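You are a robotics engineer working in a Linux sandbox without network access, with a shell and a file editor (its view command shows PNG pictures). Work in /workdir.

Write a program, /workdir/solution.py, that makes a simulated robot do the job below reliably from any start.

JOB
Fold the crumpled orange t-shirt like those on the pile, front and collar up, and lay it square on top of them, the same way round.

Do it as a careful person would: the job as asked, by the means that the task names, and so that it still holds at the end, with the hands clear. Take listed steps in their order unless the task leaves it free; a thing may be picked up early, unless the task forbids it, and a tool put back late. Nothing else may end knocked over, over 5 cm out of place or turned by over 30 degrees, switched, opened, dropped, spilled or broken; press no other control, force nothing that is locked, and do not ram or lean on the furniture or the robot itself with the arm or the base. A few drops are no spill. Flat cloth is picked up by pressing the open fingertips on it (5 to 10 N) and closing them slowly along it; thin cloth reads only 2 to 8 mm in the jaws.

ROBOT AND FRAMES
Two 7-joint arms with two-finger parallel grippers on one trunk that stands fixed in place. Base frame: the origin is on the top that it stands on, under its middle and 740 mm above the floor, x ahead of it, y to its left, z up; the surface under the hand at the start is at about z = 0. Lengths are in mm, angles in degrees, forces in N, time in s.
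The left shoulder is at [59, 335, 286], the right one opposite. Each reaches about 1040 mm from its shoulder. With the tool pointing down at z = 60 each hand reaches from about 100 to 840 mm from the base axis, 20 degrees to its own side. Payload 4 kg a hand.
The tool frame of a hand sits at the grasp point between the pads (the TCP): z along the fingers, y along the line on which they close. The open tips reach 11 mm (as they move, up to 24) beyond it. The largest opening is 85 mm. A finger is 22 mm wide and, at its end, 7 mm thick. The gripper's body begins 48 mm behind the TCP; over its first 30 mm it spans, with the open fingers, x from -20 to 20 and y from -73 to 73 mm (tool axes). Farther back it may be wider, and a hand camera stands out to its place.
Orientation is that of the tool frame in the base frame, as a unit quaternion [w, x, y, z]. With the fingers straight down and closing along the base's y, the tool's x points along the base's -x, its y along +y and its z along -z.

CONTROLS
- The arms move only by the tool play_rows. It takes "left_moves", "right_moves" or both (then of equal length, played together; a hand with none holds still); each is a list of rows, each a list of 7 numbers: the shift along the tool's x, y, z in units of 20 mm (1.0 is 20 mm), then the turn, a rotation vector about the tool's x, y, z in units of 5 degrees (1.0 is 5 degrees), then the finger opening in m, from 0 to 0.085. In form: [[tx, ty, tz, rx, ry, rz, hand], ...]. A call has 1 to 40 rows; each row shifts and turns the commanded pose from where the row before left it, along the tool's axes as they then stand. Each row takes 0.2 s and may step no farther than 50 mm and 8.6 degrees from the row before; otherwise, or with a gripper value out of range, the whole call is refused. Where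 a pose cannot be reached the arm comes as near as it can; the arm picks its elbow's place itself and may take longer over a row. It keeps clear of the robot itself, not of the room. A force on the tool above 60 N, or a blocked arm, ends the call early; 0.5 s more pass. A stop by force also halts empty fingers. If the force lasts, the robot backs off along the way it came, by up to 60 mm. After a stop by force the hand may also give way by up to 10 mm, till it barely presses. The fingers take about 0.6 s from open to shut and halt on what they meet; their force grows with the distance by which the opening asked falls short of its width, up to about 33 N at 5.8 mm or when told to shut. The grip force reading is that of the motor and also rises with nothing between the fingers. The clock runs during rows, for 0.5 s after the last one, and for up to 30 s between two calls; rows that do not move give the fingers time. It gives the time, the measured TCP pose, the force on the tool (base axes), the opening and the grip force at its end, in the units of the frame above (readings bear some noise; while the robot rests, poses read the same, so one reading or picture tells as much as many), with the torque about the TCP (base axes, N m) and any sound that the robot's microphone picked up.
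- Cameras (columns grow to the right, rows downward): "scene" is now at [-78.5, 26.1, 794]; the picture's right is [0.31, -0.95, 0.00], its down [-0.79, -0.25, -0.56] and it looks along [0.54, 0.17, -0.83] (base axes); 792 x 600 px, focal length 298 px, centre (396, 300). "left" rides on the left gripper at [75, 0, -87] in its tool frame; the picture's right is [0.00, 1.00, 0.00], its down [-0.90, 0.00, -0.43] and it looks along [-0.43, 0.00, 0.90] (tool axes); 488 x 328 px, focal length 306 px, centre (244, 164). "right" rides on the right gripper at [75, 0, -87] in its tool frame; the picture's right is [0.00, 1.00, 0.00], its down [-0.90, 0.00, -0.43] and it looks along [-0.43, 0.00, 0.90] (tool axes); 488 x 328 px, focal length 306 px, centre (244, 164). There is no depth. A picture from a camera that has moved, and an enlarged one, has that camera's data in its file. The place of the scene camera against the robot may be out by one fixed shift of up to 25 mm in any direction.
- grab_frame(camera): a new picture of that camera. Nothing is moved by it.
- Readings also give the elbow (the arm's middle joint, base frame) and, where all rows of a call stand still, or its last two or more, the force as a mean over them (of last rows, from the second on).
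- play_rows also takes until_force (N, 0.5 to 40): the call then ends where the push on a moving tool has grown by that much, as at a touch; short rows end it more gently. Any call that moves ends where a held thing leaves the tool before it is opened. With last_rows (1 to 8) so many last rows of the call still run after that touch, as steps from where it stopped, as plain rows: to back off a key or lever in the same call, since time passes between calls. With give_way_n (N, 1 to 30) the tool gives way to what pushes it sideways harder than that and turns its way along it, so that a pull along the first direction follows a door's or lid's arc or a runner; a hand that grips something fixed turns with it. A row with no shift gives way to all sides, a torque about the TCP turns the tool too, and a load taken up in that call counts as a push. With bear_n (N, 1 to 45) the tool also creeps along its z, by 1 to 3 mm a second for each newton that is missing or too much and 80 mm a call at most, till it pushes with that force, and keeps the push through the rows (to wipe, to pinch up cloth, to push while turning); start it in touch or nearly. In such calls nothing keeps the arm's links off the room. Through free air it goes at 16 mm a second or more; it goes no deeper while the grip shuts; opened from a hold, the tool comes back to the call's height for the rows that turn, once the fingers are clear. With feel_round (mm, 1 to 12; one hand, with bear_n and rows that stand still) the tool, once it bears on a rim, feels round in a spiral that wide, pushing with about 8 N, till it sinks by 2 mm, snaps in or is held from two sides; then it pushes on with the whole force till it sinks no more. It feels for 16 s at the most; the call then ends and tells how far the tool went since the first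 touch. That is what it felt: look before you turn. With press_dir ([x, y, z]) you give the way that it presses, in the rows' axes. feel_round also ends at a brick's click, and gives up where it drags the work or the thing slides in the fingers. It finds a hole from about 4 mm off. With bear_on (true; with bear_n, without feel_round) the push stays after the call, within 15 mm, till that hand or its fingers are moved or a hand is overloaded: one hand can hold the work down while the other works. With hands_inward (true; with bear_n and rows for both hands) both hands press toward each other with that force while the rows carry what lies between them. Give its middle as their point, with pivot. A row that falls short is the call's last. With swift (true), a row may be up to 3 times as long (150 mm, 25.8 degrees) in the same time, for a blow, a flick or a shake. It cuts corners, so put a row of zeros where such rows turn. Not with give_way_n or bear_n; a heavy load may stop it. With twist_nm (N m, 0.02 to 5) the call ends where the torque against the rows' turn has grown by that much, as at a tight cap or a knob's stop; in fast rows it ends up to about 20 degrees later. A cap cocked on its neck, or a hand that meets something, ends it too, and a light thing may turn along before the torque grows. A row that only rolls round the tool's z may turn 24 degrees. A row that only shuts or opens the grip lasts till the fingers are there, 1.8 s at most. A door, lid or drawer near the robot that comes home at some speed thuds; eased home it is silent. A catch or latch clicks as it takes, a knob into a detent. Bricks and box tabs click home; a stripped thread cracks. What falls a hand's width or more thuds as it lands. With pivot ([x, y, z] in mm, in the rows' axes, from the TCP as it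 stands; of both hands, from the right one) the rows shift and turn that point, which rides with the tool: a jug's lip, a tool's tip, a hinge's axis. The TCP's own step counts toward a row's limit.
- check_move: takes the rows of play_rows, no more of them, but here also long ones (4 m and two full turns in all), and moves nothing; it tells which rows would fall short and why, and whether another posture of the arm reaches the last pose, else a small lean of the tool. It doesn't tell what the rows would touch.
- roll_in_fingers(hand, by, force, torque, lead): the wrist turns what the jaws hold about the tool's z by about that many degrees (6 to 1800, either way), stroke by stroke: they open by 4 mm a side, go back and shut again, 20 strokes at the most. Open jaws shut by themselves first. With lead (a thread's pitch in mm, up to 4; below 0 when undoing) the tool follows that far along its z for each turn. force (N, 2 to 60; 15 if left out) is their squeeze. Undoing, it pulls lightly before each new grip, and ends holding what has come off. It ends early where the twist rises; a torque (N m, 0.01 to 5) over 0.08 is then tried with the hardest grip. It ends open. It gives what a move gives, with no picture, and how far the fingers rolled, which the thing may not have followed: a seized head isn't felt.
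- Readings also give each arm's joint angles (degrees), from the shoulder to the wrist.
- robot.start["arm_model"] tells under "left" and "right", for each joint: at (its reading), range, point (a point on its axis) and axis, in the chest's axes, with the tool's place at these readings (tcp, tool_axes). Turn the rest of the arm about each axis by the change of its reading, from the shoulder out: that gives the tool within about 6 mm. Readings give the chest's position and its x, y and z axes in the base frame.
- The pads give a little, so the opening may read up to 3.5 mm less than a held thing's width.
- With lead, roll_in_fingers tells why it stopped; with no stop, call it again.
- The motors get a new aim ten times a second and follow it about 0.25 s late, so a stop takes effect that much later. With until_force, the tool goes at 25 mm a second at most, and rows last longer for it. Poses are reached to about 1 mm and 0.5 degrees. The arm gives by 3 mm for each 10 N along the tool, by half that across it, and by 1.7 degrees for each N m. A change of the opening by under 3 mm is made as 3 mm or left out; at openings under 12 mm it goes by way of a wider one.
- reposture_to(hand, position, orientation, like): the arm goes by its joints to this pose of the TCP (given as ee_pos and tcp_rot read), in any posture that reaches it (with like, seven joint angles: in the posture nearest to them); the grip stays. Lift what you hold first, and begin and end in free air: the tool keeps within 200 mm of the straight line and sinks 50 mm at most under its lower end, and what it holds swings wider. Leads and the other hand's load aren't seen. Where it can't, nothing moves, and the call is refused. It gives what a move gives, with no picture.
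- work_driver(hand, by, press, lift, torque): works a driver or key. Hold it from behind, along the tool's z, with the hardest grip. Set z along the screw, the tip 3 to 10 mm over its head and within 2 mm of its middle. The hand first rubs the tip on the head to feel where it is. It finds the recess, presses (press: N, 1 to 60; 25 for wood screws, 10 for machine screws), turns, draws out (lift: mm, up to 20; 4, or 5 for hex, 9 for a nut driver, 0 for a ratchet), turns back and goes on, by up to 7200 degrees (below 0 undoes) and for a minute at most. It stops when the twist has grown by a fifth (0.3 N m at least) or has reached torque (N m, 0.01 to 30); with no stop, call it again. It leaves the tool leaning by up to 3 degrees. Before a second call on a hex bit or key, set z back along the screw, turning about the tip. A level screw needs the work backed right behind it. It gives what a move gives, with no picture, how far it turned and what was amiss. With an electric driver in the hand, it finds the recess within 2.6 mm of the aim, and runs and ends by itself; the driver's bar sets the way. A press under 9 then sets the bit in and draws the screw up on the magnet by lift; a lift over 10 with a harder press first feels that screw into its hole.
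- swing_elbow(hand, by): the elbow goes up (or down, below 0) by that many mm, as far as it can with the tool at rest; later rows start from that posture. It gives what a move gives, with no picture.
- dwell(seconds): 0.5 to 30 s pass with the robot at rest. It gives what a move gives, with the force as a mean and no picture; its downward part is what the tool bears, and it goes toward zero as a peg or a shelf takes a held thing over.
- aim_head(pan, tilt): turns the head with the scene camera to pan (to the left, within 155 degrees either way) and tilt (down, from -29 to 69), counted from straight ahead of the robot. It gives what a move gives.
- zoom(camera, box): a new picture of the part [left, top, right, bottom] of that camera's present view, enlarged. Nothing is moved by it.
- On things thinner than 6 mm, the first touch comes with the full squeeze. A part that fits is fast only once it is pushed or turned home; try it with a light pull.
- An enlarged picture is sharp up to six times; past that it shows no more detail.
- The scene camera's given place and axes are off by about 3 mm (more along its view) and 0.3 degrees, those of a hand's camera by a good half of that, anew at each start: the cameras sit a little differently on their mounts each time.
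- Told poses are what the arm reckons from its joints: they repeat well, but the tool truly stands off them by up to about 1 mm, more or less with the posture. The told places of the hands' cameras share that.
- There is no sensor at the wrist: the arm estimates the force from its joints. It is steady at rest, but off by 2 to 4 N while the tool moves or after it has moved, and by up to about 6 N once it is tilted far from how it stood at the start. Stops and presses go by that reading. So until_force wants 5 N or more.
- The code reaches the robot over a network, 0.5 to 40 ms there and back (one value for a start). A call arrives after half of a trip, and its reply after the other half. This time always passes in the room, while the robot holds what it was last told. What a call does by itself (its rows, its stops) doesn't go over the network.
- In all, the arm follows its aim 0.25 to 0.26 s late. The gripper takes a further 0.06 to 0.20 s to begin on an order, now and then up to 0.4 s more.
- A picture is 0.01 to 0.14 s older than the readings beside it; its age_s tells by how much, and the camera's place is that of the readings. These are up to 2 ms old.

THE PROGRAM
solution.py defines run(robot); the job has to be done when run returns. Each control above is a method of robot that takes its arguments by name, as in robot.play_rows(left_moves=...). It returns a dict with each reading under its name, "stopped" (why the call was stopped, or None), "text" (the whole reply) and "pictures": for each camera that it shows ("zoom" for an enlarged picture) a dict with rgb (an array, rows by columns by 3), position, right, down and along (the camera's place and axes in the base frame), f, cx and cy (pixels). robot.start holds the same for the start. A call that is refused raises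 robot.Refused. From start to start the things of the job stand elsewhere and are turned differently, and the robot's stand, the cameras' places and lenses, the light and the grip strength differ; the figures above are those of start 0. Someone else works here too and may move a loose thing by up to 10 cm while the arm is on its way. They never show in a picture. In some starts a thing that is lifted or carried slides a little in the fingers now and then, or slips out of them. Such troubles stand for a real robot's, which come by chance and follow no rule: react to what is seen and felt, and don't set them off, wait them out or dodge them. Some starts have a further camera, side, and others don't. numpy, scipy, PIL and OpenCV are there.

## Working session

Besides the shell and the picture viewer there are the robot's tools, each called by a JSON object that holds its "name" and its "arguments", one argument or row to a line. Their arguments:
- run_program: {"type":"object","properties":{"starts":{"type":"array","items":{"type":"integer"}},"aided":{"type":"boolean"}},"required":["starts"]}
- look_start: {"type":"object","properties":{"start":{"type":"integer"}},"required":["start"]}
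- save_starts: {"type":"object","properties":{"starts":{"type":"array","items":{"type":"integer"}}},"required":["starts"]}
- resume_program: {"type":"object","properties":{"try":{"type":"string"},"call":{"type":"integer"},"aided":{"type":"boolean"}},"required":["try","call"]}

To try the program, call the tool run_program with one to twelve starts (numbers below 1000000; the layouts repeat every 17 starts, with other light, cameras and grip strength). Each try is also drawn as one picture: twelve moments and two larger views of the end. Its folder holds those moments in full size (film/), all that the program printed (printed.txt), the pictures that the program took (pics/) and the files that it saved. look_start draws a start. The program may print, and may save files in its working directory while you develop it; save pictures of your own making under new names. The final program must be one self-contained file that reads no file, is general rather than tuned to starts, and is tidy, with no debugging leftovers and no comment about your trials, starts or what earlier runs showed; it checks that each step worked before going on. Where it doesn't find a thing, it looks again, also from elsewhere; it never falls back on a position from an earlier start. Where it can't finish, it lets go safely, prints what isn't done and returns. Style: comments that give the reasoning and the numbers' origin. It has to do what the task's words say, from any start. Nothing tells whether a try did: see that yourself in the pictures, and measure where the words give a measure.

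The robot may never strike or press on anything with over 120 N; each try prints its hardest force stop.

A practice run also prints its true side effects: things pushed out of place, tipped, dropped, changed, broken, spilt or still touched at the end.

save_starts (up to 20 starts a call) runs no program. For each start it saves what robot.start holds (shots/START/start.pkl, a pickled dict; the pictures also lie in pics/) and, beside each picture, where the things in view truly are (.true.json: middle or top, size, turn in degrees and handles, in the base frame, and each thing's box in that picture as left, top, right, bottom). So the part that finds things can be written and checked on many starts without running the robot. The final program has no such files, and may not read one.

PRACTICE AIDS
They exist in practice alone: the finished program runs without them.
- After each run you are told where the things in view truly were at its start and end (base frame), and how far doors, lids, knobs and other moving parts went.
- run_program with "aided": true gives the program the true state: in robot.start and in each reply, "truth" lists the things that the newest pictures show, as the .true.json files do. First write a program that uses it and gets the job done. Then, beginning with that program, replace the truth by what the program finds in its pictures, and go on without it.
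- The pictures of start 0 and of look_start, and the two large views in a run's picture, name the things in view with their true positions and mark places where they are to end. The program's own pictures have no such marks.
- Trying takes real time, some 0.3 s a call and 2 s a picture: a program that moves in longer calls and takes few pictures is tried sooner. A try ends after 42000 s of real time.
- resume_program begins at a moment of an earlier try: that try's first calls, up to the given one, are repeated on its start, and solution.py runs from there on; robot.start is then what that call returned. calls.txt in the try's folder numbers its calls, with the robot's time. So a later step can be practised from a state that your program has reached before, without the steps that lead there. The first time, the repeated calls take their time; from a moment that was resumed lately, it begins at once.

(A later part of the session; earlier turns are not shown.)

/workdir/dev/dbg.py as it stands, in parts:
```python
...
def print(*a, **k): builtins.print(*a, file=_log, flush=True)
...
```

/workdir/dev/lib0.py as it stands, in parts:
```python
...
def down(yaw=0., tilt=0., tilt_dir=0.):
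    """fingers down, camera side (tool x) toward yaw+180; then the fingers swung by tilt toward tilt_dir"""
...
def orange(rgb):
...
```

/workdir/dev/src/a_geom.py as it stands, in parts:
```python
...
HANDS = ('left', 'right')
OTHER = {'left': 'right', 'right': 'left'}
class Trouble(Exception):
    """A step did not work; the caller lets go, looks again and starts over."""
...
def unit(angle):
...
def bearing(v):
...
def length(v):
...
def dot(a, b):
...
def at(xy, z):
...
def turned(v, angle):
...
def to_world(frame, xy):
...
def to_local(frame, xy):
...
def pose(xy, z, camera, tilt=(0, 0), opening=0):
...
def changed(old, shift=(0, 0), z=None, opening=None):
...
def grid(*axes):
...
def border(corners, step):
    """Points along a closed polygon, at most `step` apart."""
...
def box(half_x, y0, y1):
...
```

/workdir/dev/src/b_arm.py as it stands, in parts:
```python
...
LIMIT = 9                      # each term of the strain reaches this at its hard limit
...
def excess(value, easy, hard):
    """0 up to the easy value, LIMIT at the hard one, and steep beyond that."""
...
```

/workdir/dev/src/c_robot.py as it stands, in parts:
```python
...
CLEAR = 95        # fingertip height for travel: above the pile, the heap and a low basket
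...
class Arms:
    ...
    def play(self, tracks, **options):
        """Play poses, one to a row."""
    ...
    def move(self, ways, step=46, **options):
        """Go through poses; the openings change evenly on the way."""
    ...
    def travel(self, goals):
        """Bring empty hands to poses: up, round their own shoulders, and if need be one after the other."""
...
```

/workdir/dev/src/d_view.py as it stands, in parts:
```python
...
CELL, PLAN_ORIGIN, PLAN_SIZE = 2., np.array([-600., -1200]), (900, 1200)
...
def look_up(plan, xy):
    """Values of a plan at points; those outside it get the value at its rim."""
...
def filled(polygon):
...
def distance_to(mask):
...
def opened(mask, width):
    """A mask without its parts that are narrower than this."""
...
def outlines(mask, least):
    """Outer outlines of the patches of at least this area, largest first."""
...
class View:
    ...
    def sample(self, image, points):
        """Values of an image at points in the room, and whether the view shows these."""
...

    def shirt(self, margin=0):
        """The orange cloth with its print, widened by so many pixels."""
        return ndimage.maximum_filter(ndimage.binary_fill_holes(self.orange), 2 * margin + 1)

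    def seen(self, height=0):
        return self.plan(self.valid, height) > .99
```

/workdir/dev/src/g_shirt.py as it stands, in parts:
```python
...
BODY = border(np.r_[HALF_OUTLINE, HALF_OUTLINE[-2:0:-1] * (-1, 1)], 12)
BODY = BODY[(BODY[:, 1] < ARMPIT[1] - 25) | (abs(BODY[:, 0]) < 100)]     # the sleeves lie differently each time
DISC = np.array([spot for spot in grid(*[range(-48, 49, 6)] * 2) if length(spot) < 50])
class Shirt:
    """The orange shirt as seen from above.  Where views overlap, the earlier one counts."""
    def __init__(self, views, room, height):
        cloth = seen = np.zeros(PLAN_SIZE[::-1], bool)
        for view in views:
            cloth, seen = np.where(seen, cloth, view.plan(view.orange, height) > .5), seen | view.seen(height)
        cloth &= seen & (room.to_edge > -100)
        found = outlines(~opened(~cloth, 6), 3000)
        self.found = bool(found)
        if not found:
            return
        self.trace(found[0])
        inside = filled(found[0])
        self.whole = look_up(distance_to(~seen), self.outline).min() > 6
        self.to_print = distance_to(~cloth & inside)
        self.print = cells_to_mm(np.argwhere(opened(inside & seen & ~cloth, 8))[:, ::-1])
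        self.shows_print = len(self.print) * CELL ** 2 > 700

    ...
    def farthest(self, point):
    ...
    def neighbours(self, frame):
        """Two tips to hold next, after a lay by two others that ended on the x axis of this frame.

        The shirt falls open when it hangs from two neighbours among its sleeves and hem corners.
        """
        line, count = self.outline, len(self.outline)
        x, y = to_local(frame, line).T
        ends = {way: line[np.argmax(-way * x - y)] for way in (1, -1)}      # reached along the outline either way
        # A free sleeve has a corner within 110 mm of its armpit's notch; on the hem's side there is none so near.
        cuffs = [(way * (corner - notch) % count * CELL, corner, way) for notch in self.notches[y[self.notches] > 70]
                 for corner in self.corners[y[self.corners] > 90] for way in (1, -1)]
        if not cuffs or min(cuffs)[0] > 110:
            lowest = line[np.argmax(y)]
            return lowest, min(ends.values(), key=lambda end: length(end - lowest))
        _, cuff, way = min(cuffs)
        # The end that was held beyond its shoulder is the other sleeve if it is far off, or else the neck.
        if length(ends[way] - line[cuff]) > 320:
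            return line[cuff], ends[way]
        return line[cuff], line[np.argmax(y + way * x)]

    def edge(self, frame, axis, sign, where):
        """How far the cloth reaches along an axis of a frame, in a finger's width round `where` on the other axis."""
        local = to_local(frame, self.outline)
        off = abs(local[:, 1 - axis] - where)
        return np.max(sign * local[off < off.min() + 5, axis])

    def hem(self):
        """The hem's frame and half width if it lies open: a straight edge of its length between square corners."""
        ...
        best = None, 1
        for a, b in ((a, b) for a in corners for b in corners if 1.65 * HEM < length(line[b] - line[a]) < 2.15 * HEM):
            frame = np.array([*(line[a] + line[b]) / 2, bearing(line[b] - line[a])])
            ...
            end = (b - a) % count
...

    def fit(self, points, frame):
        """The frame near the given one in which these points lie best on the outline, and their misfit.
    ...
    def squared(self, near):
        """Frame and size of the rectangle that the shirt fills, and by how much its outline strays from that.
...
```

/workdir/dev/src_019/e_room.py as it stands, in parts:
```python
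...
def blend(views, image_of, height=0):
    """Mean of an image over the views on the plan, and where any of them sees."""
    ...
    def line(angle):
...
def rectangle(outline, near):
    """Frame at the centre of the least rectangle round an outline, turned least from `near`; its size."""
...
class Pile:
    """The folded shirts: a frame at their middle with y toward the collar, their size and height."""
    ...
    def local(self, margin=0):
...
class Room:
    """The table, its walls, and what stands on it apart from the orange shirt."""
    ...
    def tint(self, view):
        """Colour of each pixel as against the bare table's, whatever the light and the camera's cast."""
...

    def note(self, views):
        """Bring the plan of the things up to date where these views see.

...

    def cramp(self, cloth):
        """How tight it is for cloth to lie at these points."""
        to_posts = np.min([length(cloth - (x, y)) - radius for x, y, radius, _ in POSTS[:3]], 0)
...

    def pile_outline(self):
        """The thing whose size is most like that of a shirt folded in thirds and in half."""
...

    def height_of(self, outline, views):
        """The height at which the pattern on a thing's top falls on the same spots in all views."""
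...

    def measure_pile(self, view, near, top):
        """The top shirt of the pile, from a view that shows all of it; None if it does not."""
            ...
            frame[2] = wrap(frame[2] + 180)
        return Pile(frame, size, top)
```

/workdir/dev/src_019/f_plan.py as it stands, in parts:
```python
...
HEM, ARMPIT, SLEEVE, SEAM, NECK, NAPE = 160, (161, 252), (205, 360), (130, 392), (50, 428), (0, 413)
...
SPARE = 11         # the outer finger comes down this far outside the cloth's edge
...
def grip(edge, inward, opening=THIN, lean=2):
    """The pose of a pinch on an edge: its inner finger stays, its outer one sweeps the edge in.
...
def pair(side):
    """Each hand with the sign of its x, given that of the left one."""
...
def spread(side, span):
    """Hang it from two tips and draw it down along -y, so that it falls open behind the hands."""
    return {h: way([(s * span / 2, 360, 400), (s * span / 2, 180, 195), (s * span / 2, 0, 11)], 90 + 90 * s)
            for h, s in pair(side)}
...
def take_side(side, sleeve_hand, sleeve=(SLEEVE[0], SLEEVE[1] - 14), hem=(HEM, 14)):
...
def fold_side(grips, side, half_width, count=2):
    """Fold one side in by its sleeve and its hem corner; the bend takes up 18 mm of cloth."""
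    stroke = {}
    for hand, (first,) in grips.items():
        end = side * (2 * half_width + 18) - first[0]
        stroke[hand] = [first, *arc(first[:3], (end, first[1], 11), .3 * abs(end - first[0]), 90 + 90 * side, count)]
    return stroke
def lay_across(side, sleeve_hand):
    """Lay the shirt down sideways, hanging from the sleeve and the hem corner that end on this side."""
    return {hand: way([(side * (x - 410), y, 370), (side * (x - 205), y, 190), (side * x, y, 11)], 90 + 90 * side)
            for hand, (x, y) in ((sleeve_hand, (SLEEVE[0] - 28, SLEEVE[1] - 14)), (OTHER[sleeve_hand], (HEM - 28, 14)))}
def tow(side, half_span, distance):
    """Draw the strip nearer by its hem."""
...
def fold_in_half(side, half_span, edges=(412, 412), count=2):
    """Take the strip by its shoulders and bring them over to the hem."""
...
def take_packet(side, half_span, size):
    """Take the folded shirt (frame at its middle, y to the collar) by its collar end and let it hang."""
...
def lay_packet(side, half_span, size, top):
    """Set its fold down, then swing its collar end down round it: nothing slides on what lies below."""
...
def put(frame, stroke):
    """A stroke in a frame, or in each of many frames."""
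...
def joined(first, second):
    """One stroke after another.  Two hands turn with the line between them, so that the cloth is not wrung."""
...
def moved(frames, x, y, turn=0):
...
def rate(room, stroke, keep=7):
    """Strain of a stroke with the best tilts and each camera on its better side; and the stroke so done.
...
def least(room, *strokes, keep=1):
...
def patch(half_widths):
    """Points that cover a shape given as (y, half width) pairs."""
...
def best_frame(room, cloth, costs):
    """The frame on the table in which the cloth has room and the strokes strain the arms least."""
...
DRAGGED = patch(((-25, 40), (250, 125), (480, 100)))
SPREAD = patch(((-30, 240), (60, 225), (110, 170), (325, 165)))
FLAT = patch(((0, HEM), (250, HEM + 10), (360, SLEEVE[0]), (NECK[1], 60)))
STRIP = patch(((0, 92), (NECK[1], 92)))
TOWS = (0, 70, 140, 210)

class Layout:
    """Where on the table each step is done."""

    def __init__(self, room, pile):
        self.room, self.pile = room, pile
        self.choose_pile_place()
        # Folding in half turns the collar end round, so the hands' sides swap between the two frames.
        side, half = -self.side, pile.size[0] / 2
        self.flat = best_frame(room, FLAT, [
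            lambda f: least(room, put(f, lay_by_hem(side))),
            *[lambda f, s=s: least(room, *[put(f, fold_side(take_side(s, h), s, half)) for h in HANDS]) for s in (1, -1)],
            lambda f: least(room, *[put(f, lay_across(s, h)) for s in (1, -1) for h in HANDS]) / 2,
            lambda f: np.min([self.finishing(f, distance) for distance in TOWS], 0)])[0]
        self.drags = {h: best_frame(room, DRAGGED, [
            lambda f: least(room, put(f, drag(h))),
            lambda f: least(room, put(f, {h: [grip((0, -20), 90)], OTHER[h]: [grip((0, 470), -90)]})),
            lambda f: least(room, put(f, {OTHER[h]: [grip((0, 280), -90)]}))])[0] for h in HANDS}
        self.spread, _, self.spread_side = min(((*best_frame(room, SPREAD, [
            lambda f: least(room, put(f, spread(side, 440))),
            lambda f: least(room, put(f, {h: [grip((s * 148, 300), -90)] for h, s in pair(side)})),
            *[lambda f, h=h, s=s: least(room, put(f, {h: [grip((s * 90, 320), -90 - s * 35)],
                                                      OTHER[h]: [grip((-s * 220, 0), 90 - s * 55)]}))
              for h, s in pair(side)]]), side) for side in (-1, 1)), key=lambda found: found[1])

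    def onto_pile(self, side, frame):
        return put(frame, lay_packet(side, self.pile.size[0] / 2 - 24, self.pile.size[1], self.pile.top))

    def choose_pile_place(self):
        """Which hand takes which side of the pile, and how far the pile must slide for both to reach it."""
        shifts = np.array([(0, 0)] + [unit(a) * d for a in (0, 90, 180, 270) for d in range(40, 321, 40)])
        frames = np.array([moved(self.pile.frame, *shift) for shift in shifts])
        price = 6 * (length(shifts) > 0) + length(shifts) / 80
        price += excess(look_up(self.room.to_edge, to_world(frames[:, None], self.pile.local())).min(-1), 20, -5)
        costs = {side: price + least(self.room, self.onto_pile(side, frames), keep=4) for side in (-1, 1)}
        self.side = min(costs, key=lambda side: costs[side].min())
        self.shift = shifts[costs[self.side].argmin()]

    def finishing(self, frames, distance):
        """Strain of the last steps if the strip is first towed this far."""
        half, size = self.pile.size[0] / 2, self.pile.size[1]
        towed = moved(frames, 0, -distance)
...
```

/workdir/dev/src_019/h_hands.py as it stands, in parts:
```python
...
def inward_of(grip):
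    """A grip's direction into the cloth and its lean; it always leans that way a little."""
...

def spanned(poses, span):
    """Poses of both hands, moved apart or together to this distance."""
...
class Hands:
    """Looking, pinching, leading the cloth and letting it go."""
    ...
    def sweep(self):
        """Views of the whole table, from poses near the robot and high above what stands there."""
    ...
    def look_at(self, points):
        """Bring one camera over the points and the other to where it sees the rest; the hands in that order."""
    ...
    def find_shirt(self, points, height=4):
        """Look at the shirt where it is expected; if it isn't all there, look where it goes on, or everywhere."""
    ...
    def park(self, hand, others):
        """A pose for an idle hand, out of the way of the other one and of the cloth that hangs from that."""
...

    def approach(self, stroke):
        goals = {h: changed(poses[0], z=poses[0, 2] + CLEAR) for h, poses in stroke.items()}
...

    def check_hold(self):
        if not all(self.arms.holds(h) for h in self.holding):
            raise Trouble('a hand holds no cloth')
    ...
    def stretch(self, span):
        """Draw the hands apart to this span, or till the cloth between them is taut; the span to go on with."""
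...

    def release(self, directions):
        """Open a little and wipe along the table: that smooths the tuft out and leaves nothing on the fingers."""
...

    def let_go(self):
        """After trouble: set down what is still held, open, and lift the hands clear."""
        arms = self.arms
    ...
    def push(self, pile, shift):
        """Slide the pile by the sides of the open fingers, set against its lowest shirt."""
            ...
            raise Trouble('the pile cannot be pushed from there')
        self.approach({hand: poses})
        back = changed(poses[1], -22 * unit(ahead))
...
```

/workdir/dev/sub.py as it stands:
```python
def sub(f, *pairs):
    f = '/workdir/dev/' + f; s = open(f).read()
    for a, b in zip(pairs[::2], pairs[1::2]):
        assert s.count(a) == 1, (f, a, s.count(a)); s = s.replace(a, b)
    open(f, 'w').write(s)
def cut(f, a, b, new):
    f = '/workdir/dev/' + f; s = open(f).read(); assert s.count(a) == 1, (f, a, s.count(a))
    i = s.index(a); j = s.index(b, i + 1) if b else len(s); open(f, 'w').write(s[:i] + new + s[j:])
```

View /workdir/dev/m.png

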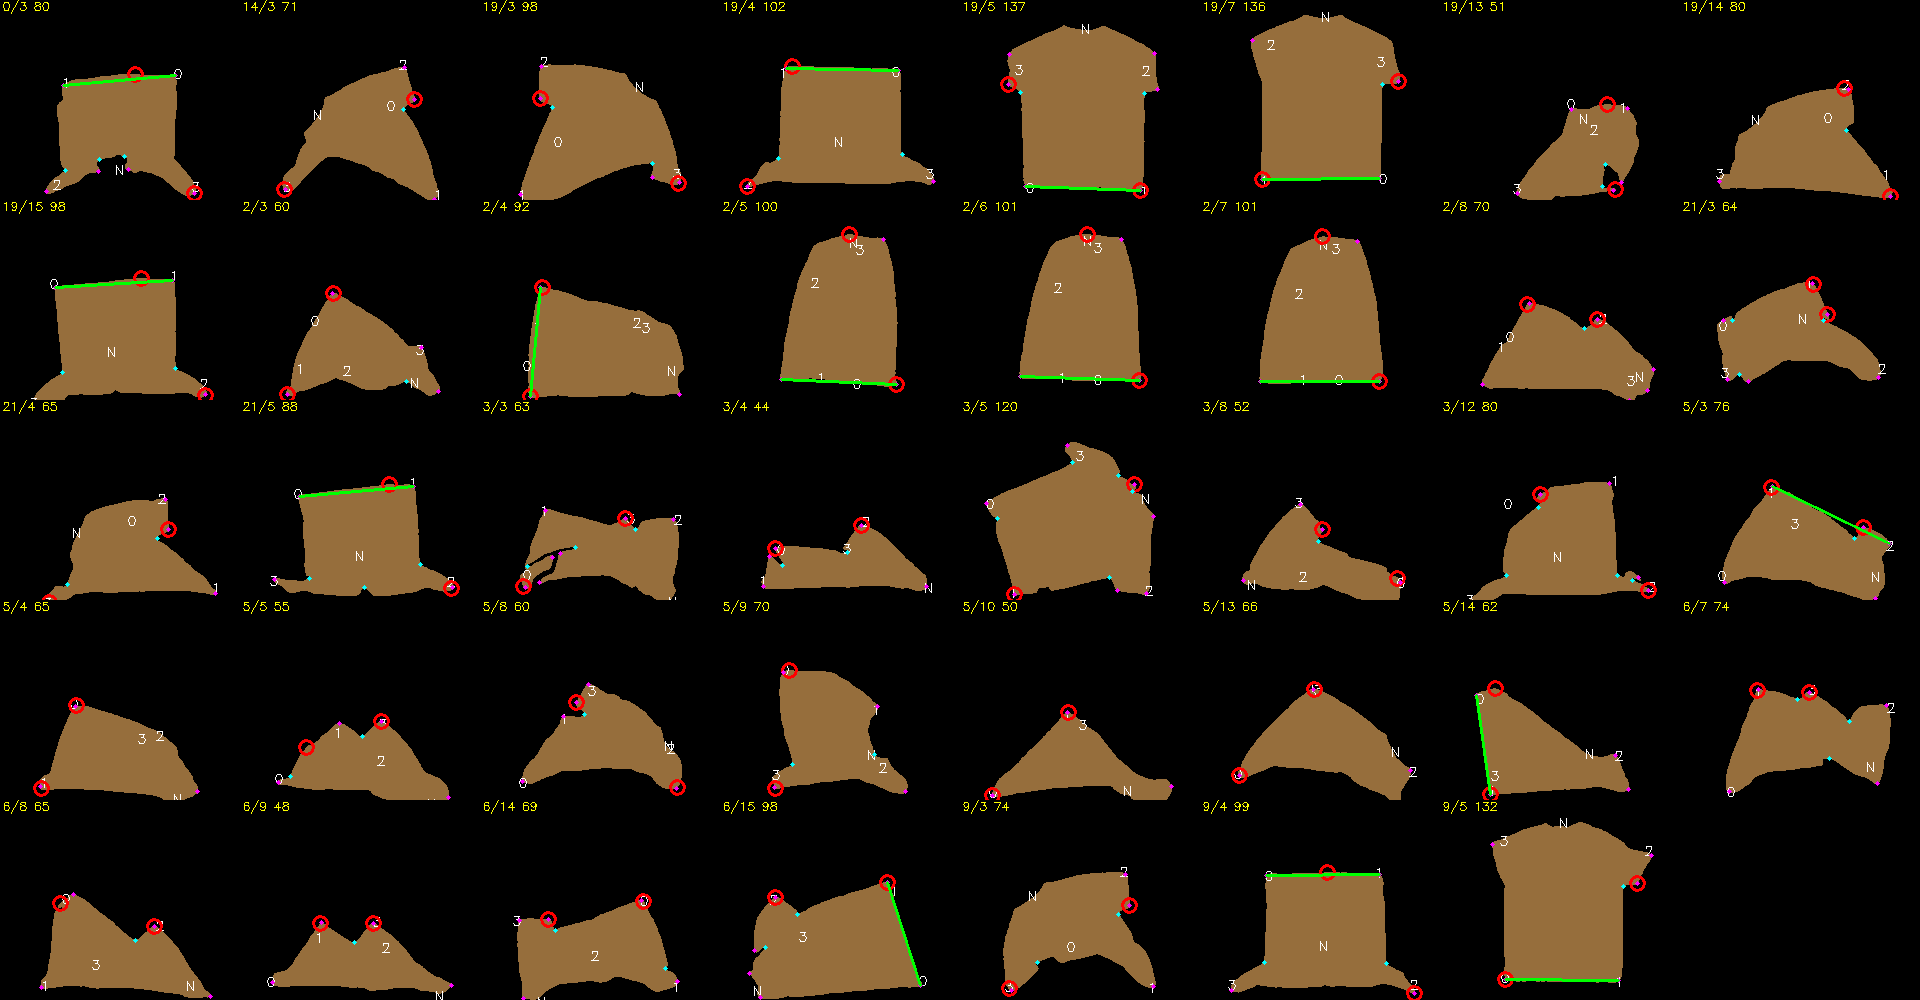

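```bash
cd /workdir/dev; python3 - <<'E'
from sub import *
cut('src/g_shirt.py', "        line, count = self.outline, len(self.outline)\n        x, y = to_local(frame, line).T", "\n    def edge(self", '''        line, count = self.outline, len(self.outline)
        x, y = to_local(frame, line).T
        ends = {way: line[np.argmax(-way * x - y)] for way in (1, -1)}      # reached along the outline either way
        free = self.corners[y[self.corners] > 90]
        # A free sleeve has a corner within 110 mm of its armpit's notch; on the hem's side there is none so near.
        cuffs = [(way * (corner - notch) % count * CELL, notch, way)
                 for notch in self.notches[y[self.notches] > 70] for corner in free for way in (1, -1)]
        if not cuffs or min(cuffs)[0] > 110:
            lowest = line[max(free, key=y.__getitem__, default=np.argmax(y))]
            return lowest, min(ends.values(), key=lambda end: abs(length(end - lowest) - 2 * HEM))
        _, notch, way = min(cuffs)
        along = way * (free - notch) % count * CELL
        cuff = line[free[np.argmax(along * (along < 170))]]                 # the cuff's upper corner
        # The end that was held beyond its shoulder is the other sleeve if it is far off, or else the neck.
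        if length(ends[way] - cuff) > 320:
            return cuff, ends[way]
        return cuff, next((tip for tip in line[free[np.argsort(-along)]] if length(tip - cuff) > 220), ends[-way])
''')
sub('src/g_shirt.py', 'if 1.65 * HEM <', 'if 1.55 * HEM <')
E
python3 t10.py; grep -h "^pile" ../runs/019_*/log.txt | cut -c1-140
```

```text
pile {'frame': array([654., 483.,  47.]), 'size': array([181., 221.]), 'top': 36.0} layout {'side': 1, 'shift': array([0., 0.]), 'flat': arr
pile {'frame': array([616., 445.,  47.]), 'size': array([180., 218.]), 'top': 42.0} layout {'side': 1, 'shift': array([0., 0.]), 'flat': arr
pile {'frame': array([ 124., -554.,  -89.]), 'size': array([183., 222.]), 'top': 34.0} layout {'side': -1, 'shift': array([  0., 120.]), 'fl
pile {'frame': array([ 128., -553.,  -90.]), 'size': array([182., 220.]), 'top': 32.0} layout {'side': -1, 'shift': array([  0., 120.]), 'fl
pile {'frame': array([654., 483.,  47.]), 'size': array([181., 221.]), 'top': 36.0} layout {'side': 1, 'shift': array([0., 0.]), 'flat': arr
pile {'frame': array([655., 478.,  47.]), 'size': array([179., 215.]), 'top': 42.0} layout {'side': 1, 'shift': array([0., 0.]), 'flat': arr
pile {'frame': array([657., 481.,  48.]), 'size': array([180., 221.]), 'top': 34.0} layout {'side': 1, 'shift': array([0., 0.]), 'flat': arr
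pile {'frame': array([657., 482.,  47.]), 'size': array([181., 220.]), 'top': 34.0} layout {'side': 1, 'shift': array([0., 0.]), 'flat': arr
pile {'frame': array([655., 479.,  47.]), 'size': array([180., 218.]), 'top': 42.0} layout {'side': 1, 'shift': array([0., 0.]), 'flat': arr
pile {'frame': array([  78., -505.,  -88.]), 'size': array([181., 218.]), 'top': 34.0} layout {'side': -1, 'shift': array([  0., 200.]), 'fl
```

View /workdir/dev/m.png

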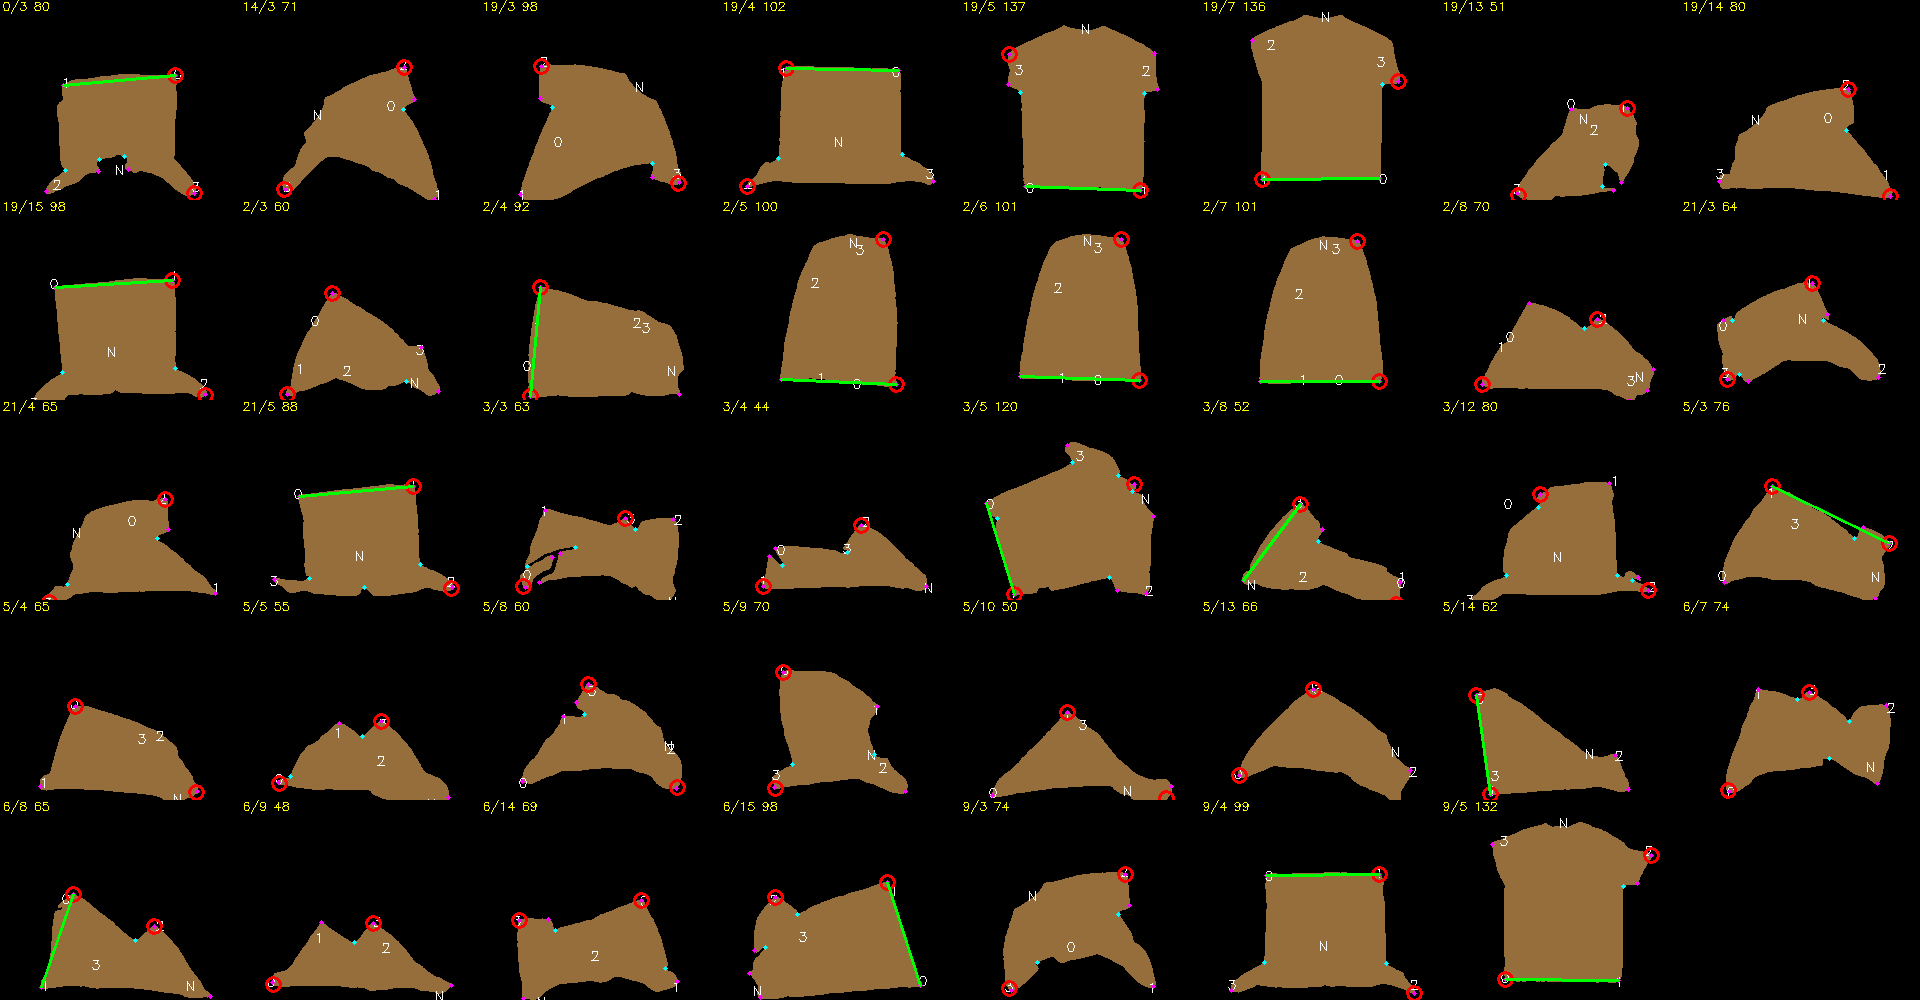

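```bash
cd /workdir/dev; python3 - <<'E'
from sub import *
# ---- room
cut('src/e_room.py', "    def note(self, views):", "\n    def cramp(self", '''    def foreign(self, views, height):
        """Where the views show something that is not the table, and where the shirt does not hide that.

        The table's own tint varies by 0.05; a pale blue basket differs from it by 0.2.
        """
        other, seen = blend(views, lambda view: length(self.tint(view)) > .13, height)
        shown = seen & (blend(views, lambda view: view.shirt(5), height)[0] < .01)
        return shown & (other > .5) & (self.to_edge > 12), shown

    def note(self, views):
        """Bring the plan of the things up to date where these views see."""
        foreign, shown = self.foreign(views, 20)
        self.things = opened(np.where(shown, foreign, self.things), 14)
        self.outlines = [cv2.convexHull(o.astype(np.float32))[:, 0].astype(float) for o in outlines(self.things, 2500)]
        self.to_things = distance_to(np.any([self.blind] + [filled(o) for o in self.outlines], 0))
''')
cut('src/e_room.py', "    def height_of(self", "    def measure_pile(self", '')
sub('src/e_room.py', "        return Pile(frame, size, top)", "        return Pile(frame, size + 6, top)                 # the rim's last 3 mm are lost in its shadow")
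cut('src/d_view.py', "    def shirt(self, margin=0):", "    def seen(self", '''    def shirt(self, margin):
        """The orange cloth with its print, widened by so many pixels."""
        large = cv2.morphologyEx(self.orange.astype(np.uint8), cv2.MORPH_OPEN, np.ones((21, 21)))   # not a red print
        return ndimage.maximum_filter(ndimage.binary_fill_holes(ndimage.binary_propagation(large, mask=self.orange)), 2 * margin + 1)

''')
# ---- strokes
sub('src/f_plan.py',
 "way([(s * span / 2, 360, 400), (s * span / 2, 180, 195), (s * span / 2, 0, 11)], 90 + 90 * s)", "way([(s * span / 2, 400, 400), (s * span / 2, 200, 200), (s * span / 2, 0, 11)], 90 + 90 * s)",
 "the bend takes up 18 mm of cloth", "the bend takes up 25 mm of cloth", "(2 * half_width + 18)", "(2 * half_width + 25)", ".3 * abs(end - first[0])", ".45 * abs(end - first[0])",
 "(side * (x - 410), y, 370), (side * (x - 205), y, 190)", "(side * (x - 460), y, 420), (side * (x - 230), y, 212)",
 "(110, 170), (325, 165)))", "(110, 170), (365, 165)))",
 "STRIP = patch(", "ACROSS = patch(((-50, 215), (370, 215)))\nSTRIP = patch(")
cut('src/f_plan.py', "class Layout:", None, '''class Layout:
    """Where on the table each step is done."""

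    def __init__(self, room, pile):
        self.room, self.pile = room, pile
        _, self.shift, self.side = min(((*self.pile_place(pile, side), side) for side in (-1, 1)), key=lambda found: found[0])
        # Folding in half turns the collar end round, so the hands' sides swap between the two frames.
        self.flat = best_frame(room, FLAT, [
            lambda f: least(room, put(f, lay_by_hem(-self.side))),
            lambda f: self.side_fold(f, 1),
            lambda f: self.side_fold(f, -1),
            lambda f: least(room, *[put(f, lay_across(s, h)) for s in (1, -1) for h in HANDS]) / 2,
            self.last_steps])[0]
        self.drags = {h: best_frame(room, DRAGGED, [
            lambda f: least(room, put(f, drag(h))),
            lambda f: least(room, put(f, {h: [grip((0, -20), 90)], OTHER[h]: [grip((0, 470), -90)]})),
            lambda f: least(room, put(f, {OTHER[h]: [grip((0, 280), -90)]}))])[0] for h in HANDS}
        self.spread, _, self.spread_side = min(((*best_frame(room, SPREAD, [
            lambda f: least(room, put(f, spread(side, 440))),
            lambda f: least(room, put(f, {h: [grip((s * 148, 310), -90)] for h, s in pair(side)})),
            *[lambda f, h=h, s=s: least(room, put(f, {h: [grip((s * 90, 330), -90 - s * 35)],
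                                                      OTHER[h]: [grip((-s * 220, 0), 90 - s * 55)]}))
              for h, s in pair(side)]]), side) for side in (-1, 1)), key=lambda found: found[1])
        self.planned_cramp = self.cramp()

    def cramp(self):
        places = (self.flat, FLAT), (self.spread, SPREAD), *[(frame, DRAGGED) for frame in self.drags.values()]
        return sum(self.room.cramp(to_world(frame, shape)) for frame, shape in places)

    def outdated(self):
        """Whether something has come to stand in the way since."""
        return self.cramp() > self.planned_cramp + LIMIT

    def onto_pile(self, side, frame):
        return put(frame, lay_packet(side, self.pile.size[0] / 2 - 24, self.pile.size[1] - 6, self.pile.top))

    def pile_place(self, pile, side):
        """The least strain of laying the shirt on the pile, and how far the pile must slide along its axes for that."""
        shifts = np.array([(0, 0)] + [unit(a) * d for a in (0, 90, 180, 270) for d in range(40, 321, 40)])
        frames = np.array([moved(pile.frame, *shift) for shift in shifts])
        cost = 6 * (length(shifts) > 0) + length(shifts) / 80 + least(self.room, self.onto_pile(side, frames), keep=4)
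        cost += excess(look_up(self.room.to_edge, to_world(frames[:, None], pile.local())).min(-1), 20, -5)
        return cost.min(), shifts[cost.argmin()]

    def side_fold(self, frames, side):
        return least(self.room, *[put(frames, fold_side(take_side(side, h), side, self.pile.size[0] / 2)) for h in HANDS])

    def finishing(self, frames, distance):
        """Strain of the last steps if the strip is first towed this far."""
        half, size = self.pile.size[0] / 2, self.pile.size[1] - 6
        towed = moved(frames, 0, -distance)
        carry = joined(put(moved(towed, 0, size / 2, 180), take_packet(self.side, half - 24, size)),
                       self.onto_pile(self.side, moved(self.pile.frame, *self.shift)))
        carry = {h: poses[..., [0, 2, 3, -1], :] for h, poses in carry.items()}
        cost = least(self.room, put(towed, fold_in_half(-self.side, half - 16)), keep=4) + least(self.room, carry, keep=4)
        if distance:
            cost = cost + 2 + least(self.room, put(frames, tow(-self.side, half - 20, distance)), keep=4)
        return cost + self.room.cramp(to_world(towed[..., None, :], STRIP))

    def last_steps(self, frames):
        return np.min([self.finishing(frames, distance) for distance in TOWS], 0)

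    def handy(self, frame):
        """Whether a flat shirt can be folded where it lies about as well as in the planned place."""
        frames = np.array([frame, self.flat])
        here, planned = self.side_fold(frames, 1) + self.side_fold(frames, -1) + self.last_steps(frames)
        return here < planned + LIMIT / 2


''')
sub('src/g_shirt.py', "        cloth = seen = np.zeros(PLAN_SIZE[::-1], bool)", "        self.views = views\n        cloth = seen = np.zeros(PLAN_SIZE[::-1], bool)")
# ---- hands
sub('src/h_hands.py', "def spanned(poses, span):", '''def astride(grip, opening):
    """The pose in which a grip's inner finger stands in its place while the hand is open so far."""
    inward, lean = inward_of(grip)
    slope = np.sin(np.radians(lean))
    corner = 9 * abs(np.sin(np.radians(dot(grip[4:6], unit(grip[3])))))     # a tipped finger stands on its corner
    # The outer finger, 7 mm thick, is aimed 1.5 mm into the table; the arm's give makes 5 N of that.
    return changed(grip, -inward * opening / 2, corner + max(grip[2], (opening + 7) * slope - 1.5) - opening / 2 * slope, opening)


def spanned(poses, span):''')
cut('src/h_hands.py', "    def approach(self, stroke):", "\n    def check_hold(self", '''    def easiest(self, strokes):
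        """The number of the stroke that strains the arms least, and that stroke with its tilts; None if none will do."""
        ratings = [rate(self.room, stroke) for stroke in strokes]
        choice = int(np.argmin([strain for strain, _ in ratings]))
        return (choice, ratings[choice][1]) if ratings[choice][0] < 2 * LIMIT else None

    def approach(self, stroke, firsts):
        """Bring hands over the first poses of a stroke, and an idle one out of its way."""
        goals = {h: changed(first, z=first[2] + CLEAR) for h, first in firsts.items()}
        for hand, poses in stroke.items():
            if OTHER[hand] not in stroke:
                along = np.concatenate([np.linspace(a, b, 5) for a, b in zip([goals[hand], *poses], poses)])
                goals[OTHER[hand]] = self.park(OTHER[hand], along)
        self.arms.travel(goals)

    def feel(self, hand):
        """Lower a hand till it touches; the height of its fingertips there."""
        now = self.arms.pose[hand]
        if not self.arms.play({hand: [changed(now, z=z) for z in np.arange(now[2] - 5, -12, -5)]}, until_force=6):
            raise Trouble('a hand met nothing on its way down')
        return self.arms.pose[hand][2]

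    def height_at(self, point):
        """The height of what stands at a point, by touch."""
        found = self.easiest([{h: [pose(point, 40, camera, opening=20)]} for h in HANDS for camera in range(0, 180, 30)])
        if not found:
            raise Trouble('no hand reaches the pile')
        (hand, (over,)), = found[1].items()
        self.approach(found[1], {hand: changed(over, z=0)})
        height = self.feel(hand) - 9 * np.sin(np.radians(length(over[4:6])))
        self.arms.move({hand: [changed(self.arms.pose[hand], z=height + CLEAR)]})
        return height

    def aim(self, hand, grip, shirt):
        """Check from close by that the shirt lies as it was seen, and set the grip on its edge anew."""
        view, (inward, lean) = self.view(hand), inward_of(grip)
        spots = grip[:2] + 1.8 * DISC
        depth = np.where(look_up(shirt.to_print, spots) > 30, look_up(shirt.depth, spots), 0)
        if all(np.mean(shown & (abs(depth) > 22) & ((cloth > .5) != (depth > 0))) > .05
               for cloth, shown in (view.sample(view.orange, at(spots, height)) for height in (8, 25, 45))):
            raise Trouble('the shirt is not where it was seen')
        edge = grip[:2] - inward * (grip[6] - SPARE)
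        spots = edge + turned(grid(range(-16, 17), (-7, 0, 7)), bearing(inward))
        cloth, shown = (part.reshape(-1, 3) for part in view.sample(view.orange, at(spots, 1 + lean)))
        first = np.argmax((cloth > .5).any(1))
        return changed(grip, inward * (first - 16)) if first and shown.all() else grip

    def pinch(self, shirt, stroke, heap):
        """Take hold at a stroke's grips: on edges of the cloth, or on a heap of unknown height."""
        grips = {h: poses[0] for h, poses in stroke.items()}
        self.approach(stroke, {h: astride(grip, grip[6]) for h, grip in grips.items()})
        if heap:
            for hand in grips:
                self.feel(hand)
            rows = {h: [changed(self.arms.pose[h], opening=o) for o in np.linspace(grip[6], 0, 8)] for h, grip in grips.items()}
        else:
            grips = {h: self.aim(h, grip, shirt) for h, grip in grips.items()}
            rows = {h: [astride(grip, o) for o in np.linspace(grip[6], 0, 7)] for h, grip in grips.items()}
            self.arms.play({h: [changed(r[0], z=r[0][2] + up) for up in (62, 26, 7, 0)] for h, r in rows.items()})
        self.holding = list(grips)
        if all(inward_of(grip)[1] < 3 for grip in grips.values()):
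            self.arms.play(rows, bear_n=7)
        else:
            self.arms.play({h: r[1:] for h, r in rows.items()})
        if min(self.arms.reading[h + '_finger_force'] for h in grips) < 25:
            self.arms.play({h: [changed(self.arms.pose[h], opening=0)] for h in grips})
        self.check_hold()
''')
cut('src/h_hands.py', "    def release(self, directions):", "\n    def let_go(self", '''    def release(self, directions, opening, wipe):
        """Open with the trailing finger standing still, wipe on so far, and rise.

        Wiping smooths the tuft out and leaves nothing on the fingers, but it draws a loose flap along.
        """
        now, far = self.arms.pose, opening / 2 + wipe
        rows = [(opening / 4, 0), *[(d, 0) for d in np.linspace(opening / 2, far, 4)], (far, 35), (far, 70)]
        self.arms.play({h: [changed(now[h], d * along, now[h][2] + up, np.clip(2 * d, 16, opening)) for d, up in rows]
                        for h, along in directions.items()})
        self.holding = []

    def lead(self, stroke, step, hang=None, span=None, opening=16, wipe=27):
        """Lead the cloth along a stroke in rows of `step` mm, and let it go.

        It is carried to the pose numbered `hang`, and there stretched to `span` at the most.
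        """
        rest = {h: poses[hang or 1:] for h, poses in stroke.items()}
        if hang:
            if hang > 1:
                self.arms.move({h: list(poses[1:hang]) for h, poses in stroke.items()}, step)
            if span:
                rest = spanned(rest, min(span, self.span()))
            self.carry({h: poses[0] for h, poses in rest.items()})
            if span:
                rest = spanned(rest, self.stretch(span))
            rest = {h: poses[1:] for h, poses in rest.items()}
        self.arms.move({h: list(poses) for h, poses in rest.items()}, step)
        self.check_hold()
        self.release({h: unit(bearing(poses[-1] - poses[-2])) for h, poses in stroke.items()}, opening, wipe)
''')
sub('src/h_hands.py', "self.approach({hand: poses})", "self.approach({hand: poses}, {hand: poses[0]})")
E
cat > src/i_job.py <<'E'
# --------------------------------------------------------------------- job
STEPS = 60         # a shirt takes about ten steps; the rest leaves room to start over several times


class Job:
    """Looks at the shirt, does the step that its state calls for, and looks again."""

    def __init__(self, robot):
        self.hands, self.chance = Hands(robot), np.random.default_rng(0)
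        self.room = self.pile = self.layout = None
        self.expected = None            # points that the shirt should now cover
        self.done = ['drop']            # the strokes since it was last a heap
        self.frame = None               # the frame in which the last one ended
        self.misses = 0                 # steps in a row that went wrong
        self.displaced = np.zeros(2)    # how far the hands have slid the pile from its place

    def survey(self):
        views = self.hands.sweep()
        self.room = self.hands.room = Room(views)
        self.hands.arms.walls = self.room.walls
        shirt, outline = Shirt(views, self.room, 20), self.room.pile_outline()
        if not shirt.found or outline is None:
            raise Trouble('the shirt or the pile was not found')
        self.expected = shirt.outline[::20]
        top = self.hands.height_at(rectangle(outline, 0)[0][:2])
        if top < 10:
            raise Trouble('the pile is not where it was seen')
        self.pile = self.find_pile(outline, top)
        self.layout = Layout(self.room, self.pile)

    def find_pile(self, outline, top):
        """Measure the pile near an outline; look wider if it is not all there."""
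        for scale in (1.3, 2.2, 3):
            middle = outline.mean(0)
            view = self.hands.view(self.hands.look_at(at(middle + scale * (border(outline, 60) - middle), top))[0])
            pile = self.room.measure_pile(view, outline, top)
            if pile:
                self.room.note([view])
                return pile
        raise Trouble('the pile was not found')

    def do(self, name, shirt, options, shape, **how):
        """Do the easiest of some strokes, each given with the frame in which it leaves that shape; False if none will do."""
        found = self.hands.easiest([stroke for stroke, _ in options])
        if not found:
            return False
        stroke, frame = found[1], options[found[0]][1]
        self.expected = shirt.outline[::20]
        self.hands.pinch(shirt, stroke, name == 'heap')
        # Should the cloth slip from here on, it lies anyhow between the two places.
        self.expected = np.r_[self.expected, to_world(frame, shape)]
        self.done = ['drop'] if name == 'heap' else self.done + ['drop']
        self.hands.lead(stroke, **how)
        self.done[-1], self.frame, self.expected = name, frame, to_world(frame, shape)
        return True

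    # Unfolding.  Whatever point a shirt hangs from, its lowest point is a sleeve or a hem corner.  Hung from that,
    # the lowest is the one diagonally opposite.  Held by these two, it shows a third; held by two neighbours,
    # it falls open.

    def drag(self, name, shirt, grips):
        options = [(joined({h: [g]}, put(frame, drag(h))), frame) for g in grips for h, frame in self.layout.drags.items()]
        return self.do(name, shirt, options, DRAGGED, step=42, hang=1)

    def drag_heap(self, shirt):
        spots = grid(*[range(-250, 251, 25)] * 2) + shirt.outline.mean(0)
        spots = self.chance.permutation(spots[look_up(shirt.depth, spots) > min(30, shirt.depth.max() / 3)])[:12]
        heights = 12 + self.pile.top * look_up(filled(self.pile.outline()), spots)
        return self.drag('heap', shirt, [pose(spot, z, a + 90, 2 * unit(a), 60) for spot, z in zip(spots, heights) for a in (0, 90)])

    def drag_tip(self, shirt):
        if self.done[-1] != 'heap':
            return False
        tip = shirt.farthest(self.frame[:2])
        return self.drag('tip', shirt, [grip(tip, shirt.inward(tip) + turn) for turn in (0, -25, 25)])

    def spread(self, shirt):
        if self.done[-1] == 'tip':
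            trailing = shirt.farthest(self.frame[:2])
            tips, span = (trailing, shirt.farthest(trailing)), 380      # slack, so that the free tips hang out
        elif self.done[-1] in ('spread', 'hem', 'across') and self.done.count('spread') < 6:
            tips, span = shirt.neighbours(self.frame), 470              # from cuff to cuff
        else:
            return False
        frame = self.layout.spread
        lay = put(frame, spread(self.layout.spread_side, span))
        options = [(joined({h: [grip(tip, shirt.inward(tip) + turn)] for h, tip, turn in zip(hands, tips, turns)}, lay), frame)
                   for hands in (HANDS, HANDS[::-1]) for turns in grid(*[(0, -25, 25)] * 2)]
        return self.do('spread', shirt, options, SPREAD, step=32, hang=1, span=span)

    # Laying it flat and face down.

    def lay_by_hem(self, shirt, frame, half):
        flat = self.layout.flat
        corners = {s: grip((s * (half - 10), -shirt.edge(frame, 1, -1, s * (half - 10))), 90) for s in (1, -1)}
        options = [(joined(put(frame, {h: [corners[s]] for h, s in pair(side)}), put(flat, lay_by_hem(-self.layout.side))), flat)
                   for side in (1, -1)]
        return self.do('hem', shirt, options, FLAT, step=30, hang=1, span=2 * HEM - 24)

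    def lay_across(self, shirt, frame, sides):
        """Lay it down by one of these sides.  If the print shows, that side ends on the other one: it is turned over."""
        flat, over = self.layout.flat, -1 if shirt.shows_print else 1
        options = [(joined(put(frame, shirt.side_grips(frame, s, h)), put(flat, lay_across(over * s, h))),
                    moved(flat, over * s * HEM, NECK[1] / 2, over * s * 90)) for s in sides for h in HANDS]
        return self.do('across', shirt, options, ACROSS, step=30, hang=1, span=335)

    def flatten(self, shirt):
        """If the hem lies open, bring the shirt nearer to lying flat and face down; once it does, begin to fold."""
        hem = shirt.hem()
        if not hem or len(self.done) > 18:
            return False
        frame, misfit = shirt.fit(BODY, hem[0])
        if misfit > 30:
            return self.done[-1] != 'hem' and self.lay_by_hem(shirt, *hem)
        # A tucked sleeve falls out when the shirt hangs from the other one.  If it won't, it ends inside the fold.
        out = [s for s in (1, -1) if max(s * to_local(frame, shirt.outline)[:, 0]) > HEM + 16]
        tucked = len(out) < 2 and self.done.count('across') < 4
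        if shirt.shows_print or tucked and self.done[-2:] != ['across'] * 2:
            if self.lay_across(shirt, frame, out or (1, -1)) or self.lay_across(shirt, frame, (1, -1)):
                return True
        elif misfit < 14 and not tucked and self.layout.handy(frame):
            if self.fold_side(shirt, frame, 1, self.pile.size[0] / 2):
                return True
        return self.lay_by_hem(shirt, *hem)

    # Folding and stacking.

    def fold_side(self, shirt, frame, side, half_width):
        options = [(put(frame, fold_side(shirt.side_grips(frame, side, h), side, half_width, 8)), frame) for h in HANDS]
        return self.do('side', shirt, options, FLAT, step=25, opening=32, wipe=6)

    def halve(self, shirt, frame, size):
        """Fold the strip in half, after drawing it nearer if that makes the rest easier."""
        side, half_span, frame = -self.layout.side, size[0] / 2 - 16, moved(frame, 0, -size[1] / 2)
        distance = min(TOWS, key=lambda d: self.layout.finishing(frame, d))
        if distance and self.done[-2:] != ['tow'] * 2:
            return self.do('tow', shirt, [(put(frame, tow(side, half_span, distance)), moved(frame, 0, -distance))], STRIP, step=25)
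        edges = [shirt.edge(frame, 1, 1, s * half_span) for _, s in pair(side)]
        return self.do('half', shirt, [(put(frame, fold_in_half(side, half_span, edges, 10)), frame)], STRIP, step=32)

    def slide_pile(self, shift):
        before = self.pile
        self.hands.push(before, shift)
        self.pile = Pile(moved(before.frame, *shift), before.size, before.top)
        try:
            self.pile = self.find_pile(self.pile.outline(), before.top)
        finally:
            self.displaced += self.pile.frame[:2] - before.frame[:2]

    def stack(self, shirt, frame, size):
        side, half_span = self.layout.side, size[0] / 2 - 22
        self.pile = self.find_pile(self.pile.outline(), self.pile.top)
        shift = self.layout.pile_place(self.pile, side)[1]
        if shift.any():
            self.slide_pile(shift)
        stroke = joined(put(frame, take_packet(side, half_span, size[1])),
                        put(self.pile.frame, lay_packet(side, half_span, size[1], self.pile.top)))
        return self.do('stack', shirt, [(stroke, self.pile.frame)], self.pile.local(60),
                       step=22, hang=3, span=2 * half_span + 4, opening=45, wipe=0)

    def fold(self, shirt):
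        """Do the next fold if the shirt lies as the last one should have left it."""
        if self.done[-1] not in ('side', 'tow', 'half'):
            return False
        width, long = self.pile.size
        frame, size, stray = shirt.squared(self.frame[2])
        if stray < 20 and abs(size[0] - width) < 20:
            if self.done[-1] == 'half':
                return shirt.shows_print and abs(size[1] - long) < 22 and self.stack(shirt, moved(frame, 0, 0, 180), size)
            return abs(size[1] - NECK[1]) < 24 and self.halve(shirt, frame, size)
        frame, misfit = shirt.fit(BODY[BODY[:, 0] < 60], self.frame)
        off = np.array([shirt.edge(frame, 0, 1, y) for y in range(30, 370, 30)]) - width / 2
        # The second fold makes up half of the first one's error: both the width and the collar's place count.
        return misfit < 16 and abs(off).max() < 18 and self.fold_side(shirt, frame, -1, width / 2 - np.median(off) / 2)

    def neat(self, shirt):
        """Whether the shirt lies square on the pile, print up and the right way round."""
        pile = self.pile
        frame, size, stray = shirt.squared(pile.frame[2])
        corners = to_local(pile.frame, to_world(frame, box(size[0] / 2, -size[1] / 2, size[1] / 2)))
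        beside = opened(self.room.foreign(shirt.views[:1], pile.top)[0], 20) & (shirt.depth > -120)
        return (shirt.shows_print and to_local(frame, shirt.print)[:, 1].mean() < 0 and stray < 15 and not beside.any()
                and abs(size - pile.size).max() < 24 and abs(corners - pile.local()).max() < 24)

    def step(self):
        """One look and one stroke; tells whether the shirt lies neatly on the pile."""
        if not self.layout:
            self.survey()
        stacked = self.done[-1] == 'stack'
        shirt = self.hands.find_shirt(self.expected, 4 + stacked * (self.pile.top + 4))
        if stacked and self.neat(shirt):
            return True
        if self.layout.outdated():
            with suppress(Trouble):                # the shirt may hide part of it
                self.pile = self.find_pile(self.pile.outline(), self.pile.top)
            self.layout = Layout(self.room, self.pile)
        actions = self.fold, self.flatten, self.spread, self.drag_tip, self.drag_heap
        if not any(action(shirt) for action in actions[-1 if self.misses > 2 else 0:]):
            raise Trouble('the shirt lies out of reach')
        return False

    def restore_pile(self, stacked):
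        """Slide the pile back to its place.  With the shirt on top, that shows how far it went."""
        def middle():
            shirt = self.hands.find_shirt(to_world(self.pile.frame, self.pile.local(60)), self.pile.top + 8)
            return shirt.squared(self.pile.frame[2])[0]

        for _ in range(3):
            if length(self.displaced) < 25:
                return True
            back = turned(-self.displaced, -self.pile.frame[2])
            back *= abs(back) == abs(back).max()
            try:
                if not stacked:
                    self.slide_pile(back)
                    continue
                before = middle()
                self.hands.push(self.pile, back)
                self.pile.frame = moved(self.pile.frame, *back)
                went = middle() - before
                self.pile.frame = moved(self.pile.frame, *-back) + went
                self.displaced += went[:2]
            except Trouble as trouble:
                print('While sliding the pile back:', trouble)
                self.hands.let_go()
        return length(self.displaced) < 25


def run(robot):
    job, stacked = Job(robot), False
    for _ in range(STEPS):
        try:
            stacked, job.misses = job.step(), 0
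        except Trouble as trouble:
            print('Trying again:', trouble)
            job.misses += 1
            job.hands.let_go()
        if stacked or job.misses > 8:
            break
    if not job.restore_pile(stacked):
        print('Not done: the pile is not back in its place.')
    if not stacked:
        print('Not done: the shirt does not lie folded and square on the pile.')
E
python3 - <<'E'
from sub import *
sub('src/g_shirt.py', "    def hem(self):", '''    def side_grips(self, frame, side, sleeve_hand):
        """Grips on one side of the flat shirt: on the sleeve's tip and on the hem's corner."""
        x, y = to_local(frame, self.outline).T
        sleeve = y[np.argmax(side * x + y / 2)] - 14
        return take_side(side, sleeve_hand, *[(self.edge(frame, 0, side, y), y) for y in (sleeve, 14)])

    def hem(self):''')
E
cat src/[a-i]_*.py > /tmp/x.py; python3 -m pyflakes /tmp/x.py 2>&1 | head
```

```text
python3.13: No module named pyflakes
```

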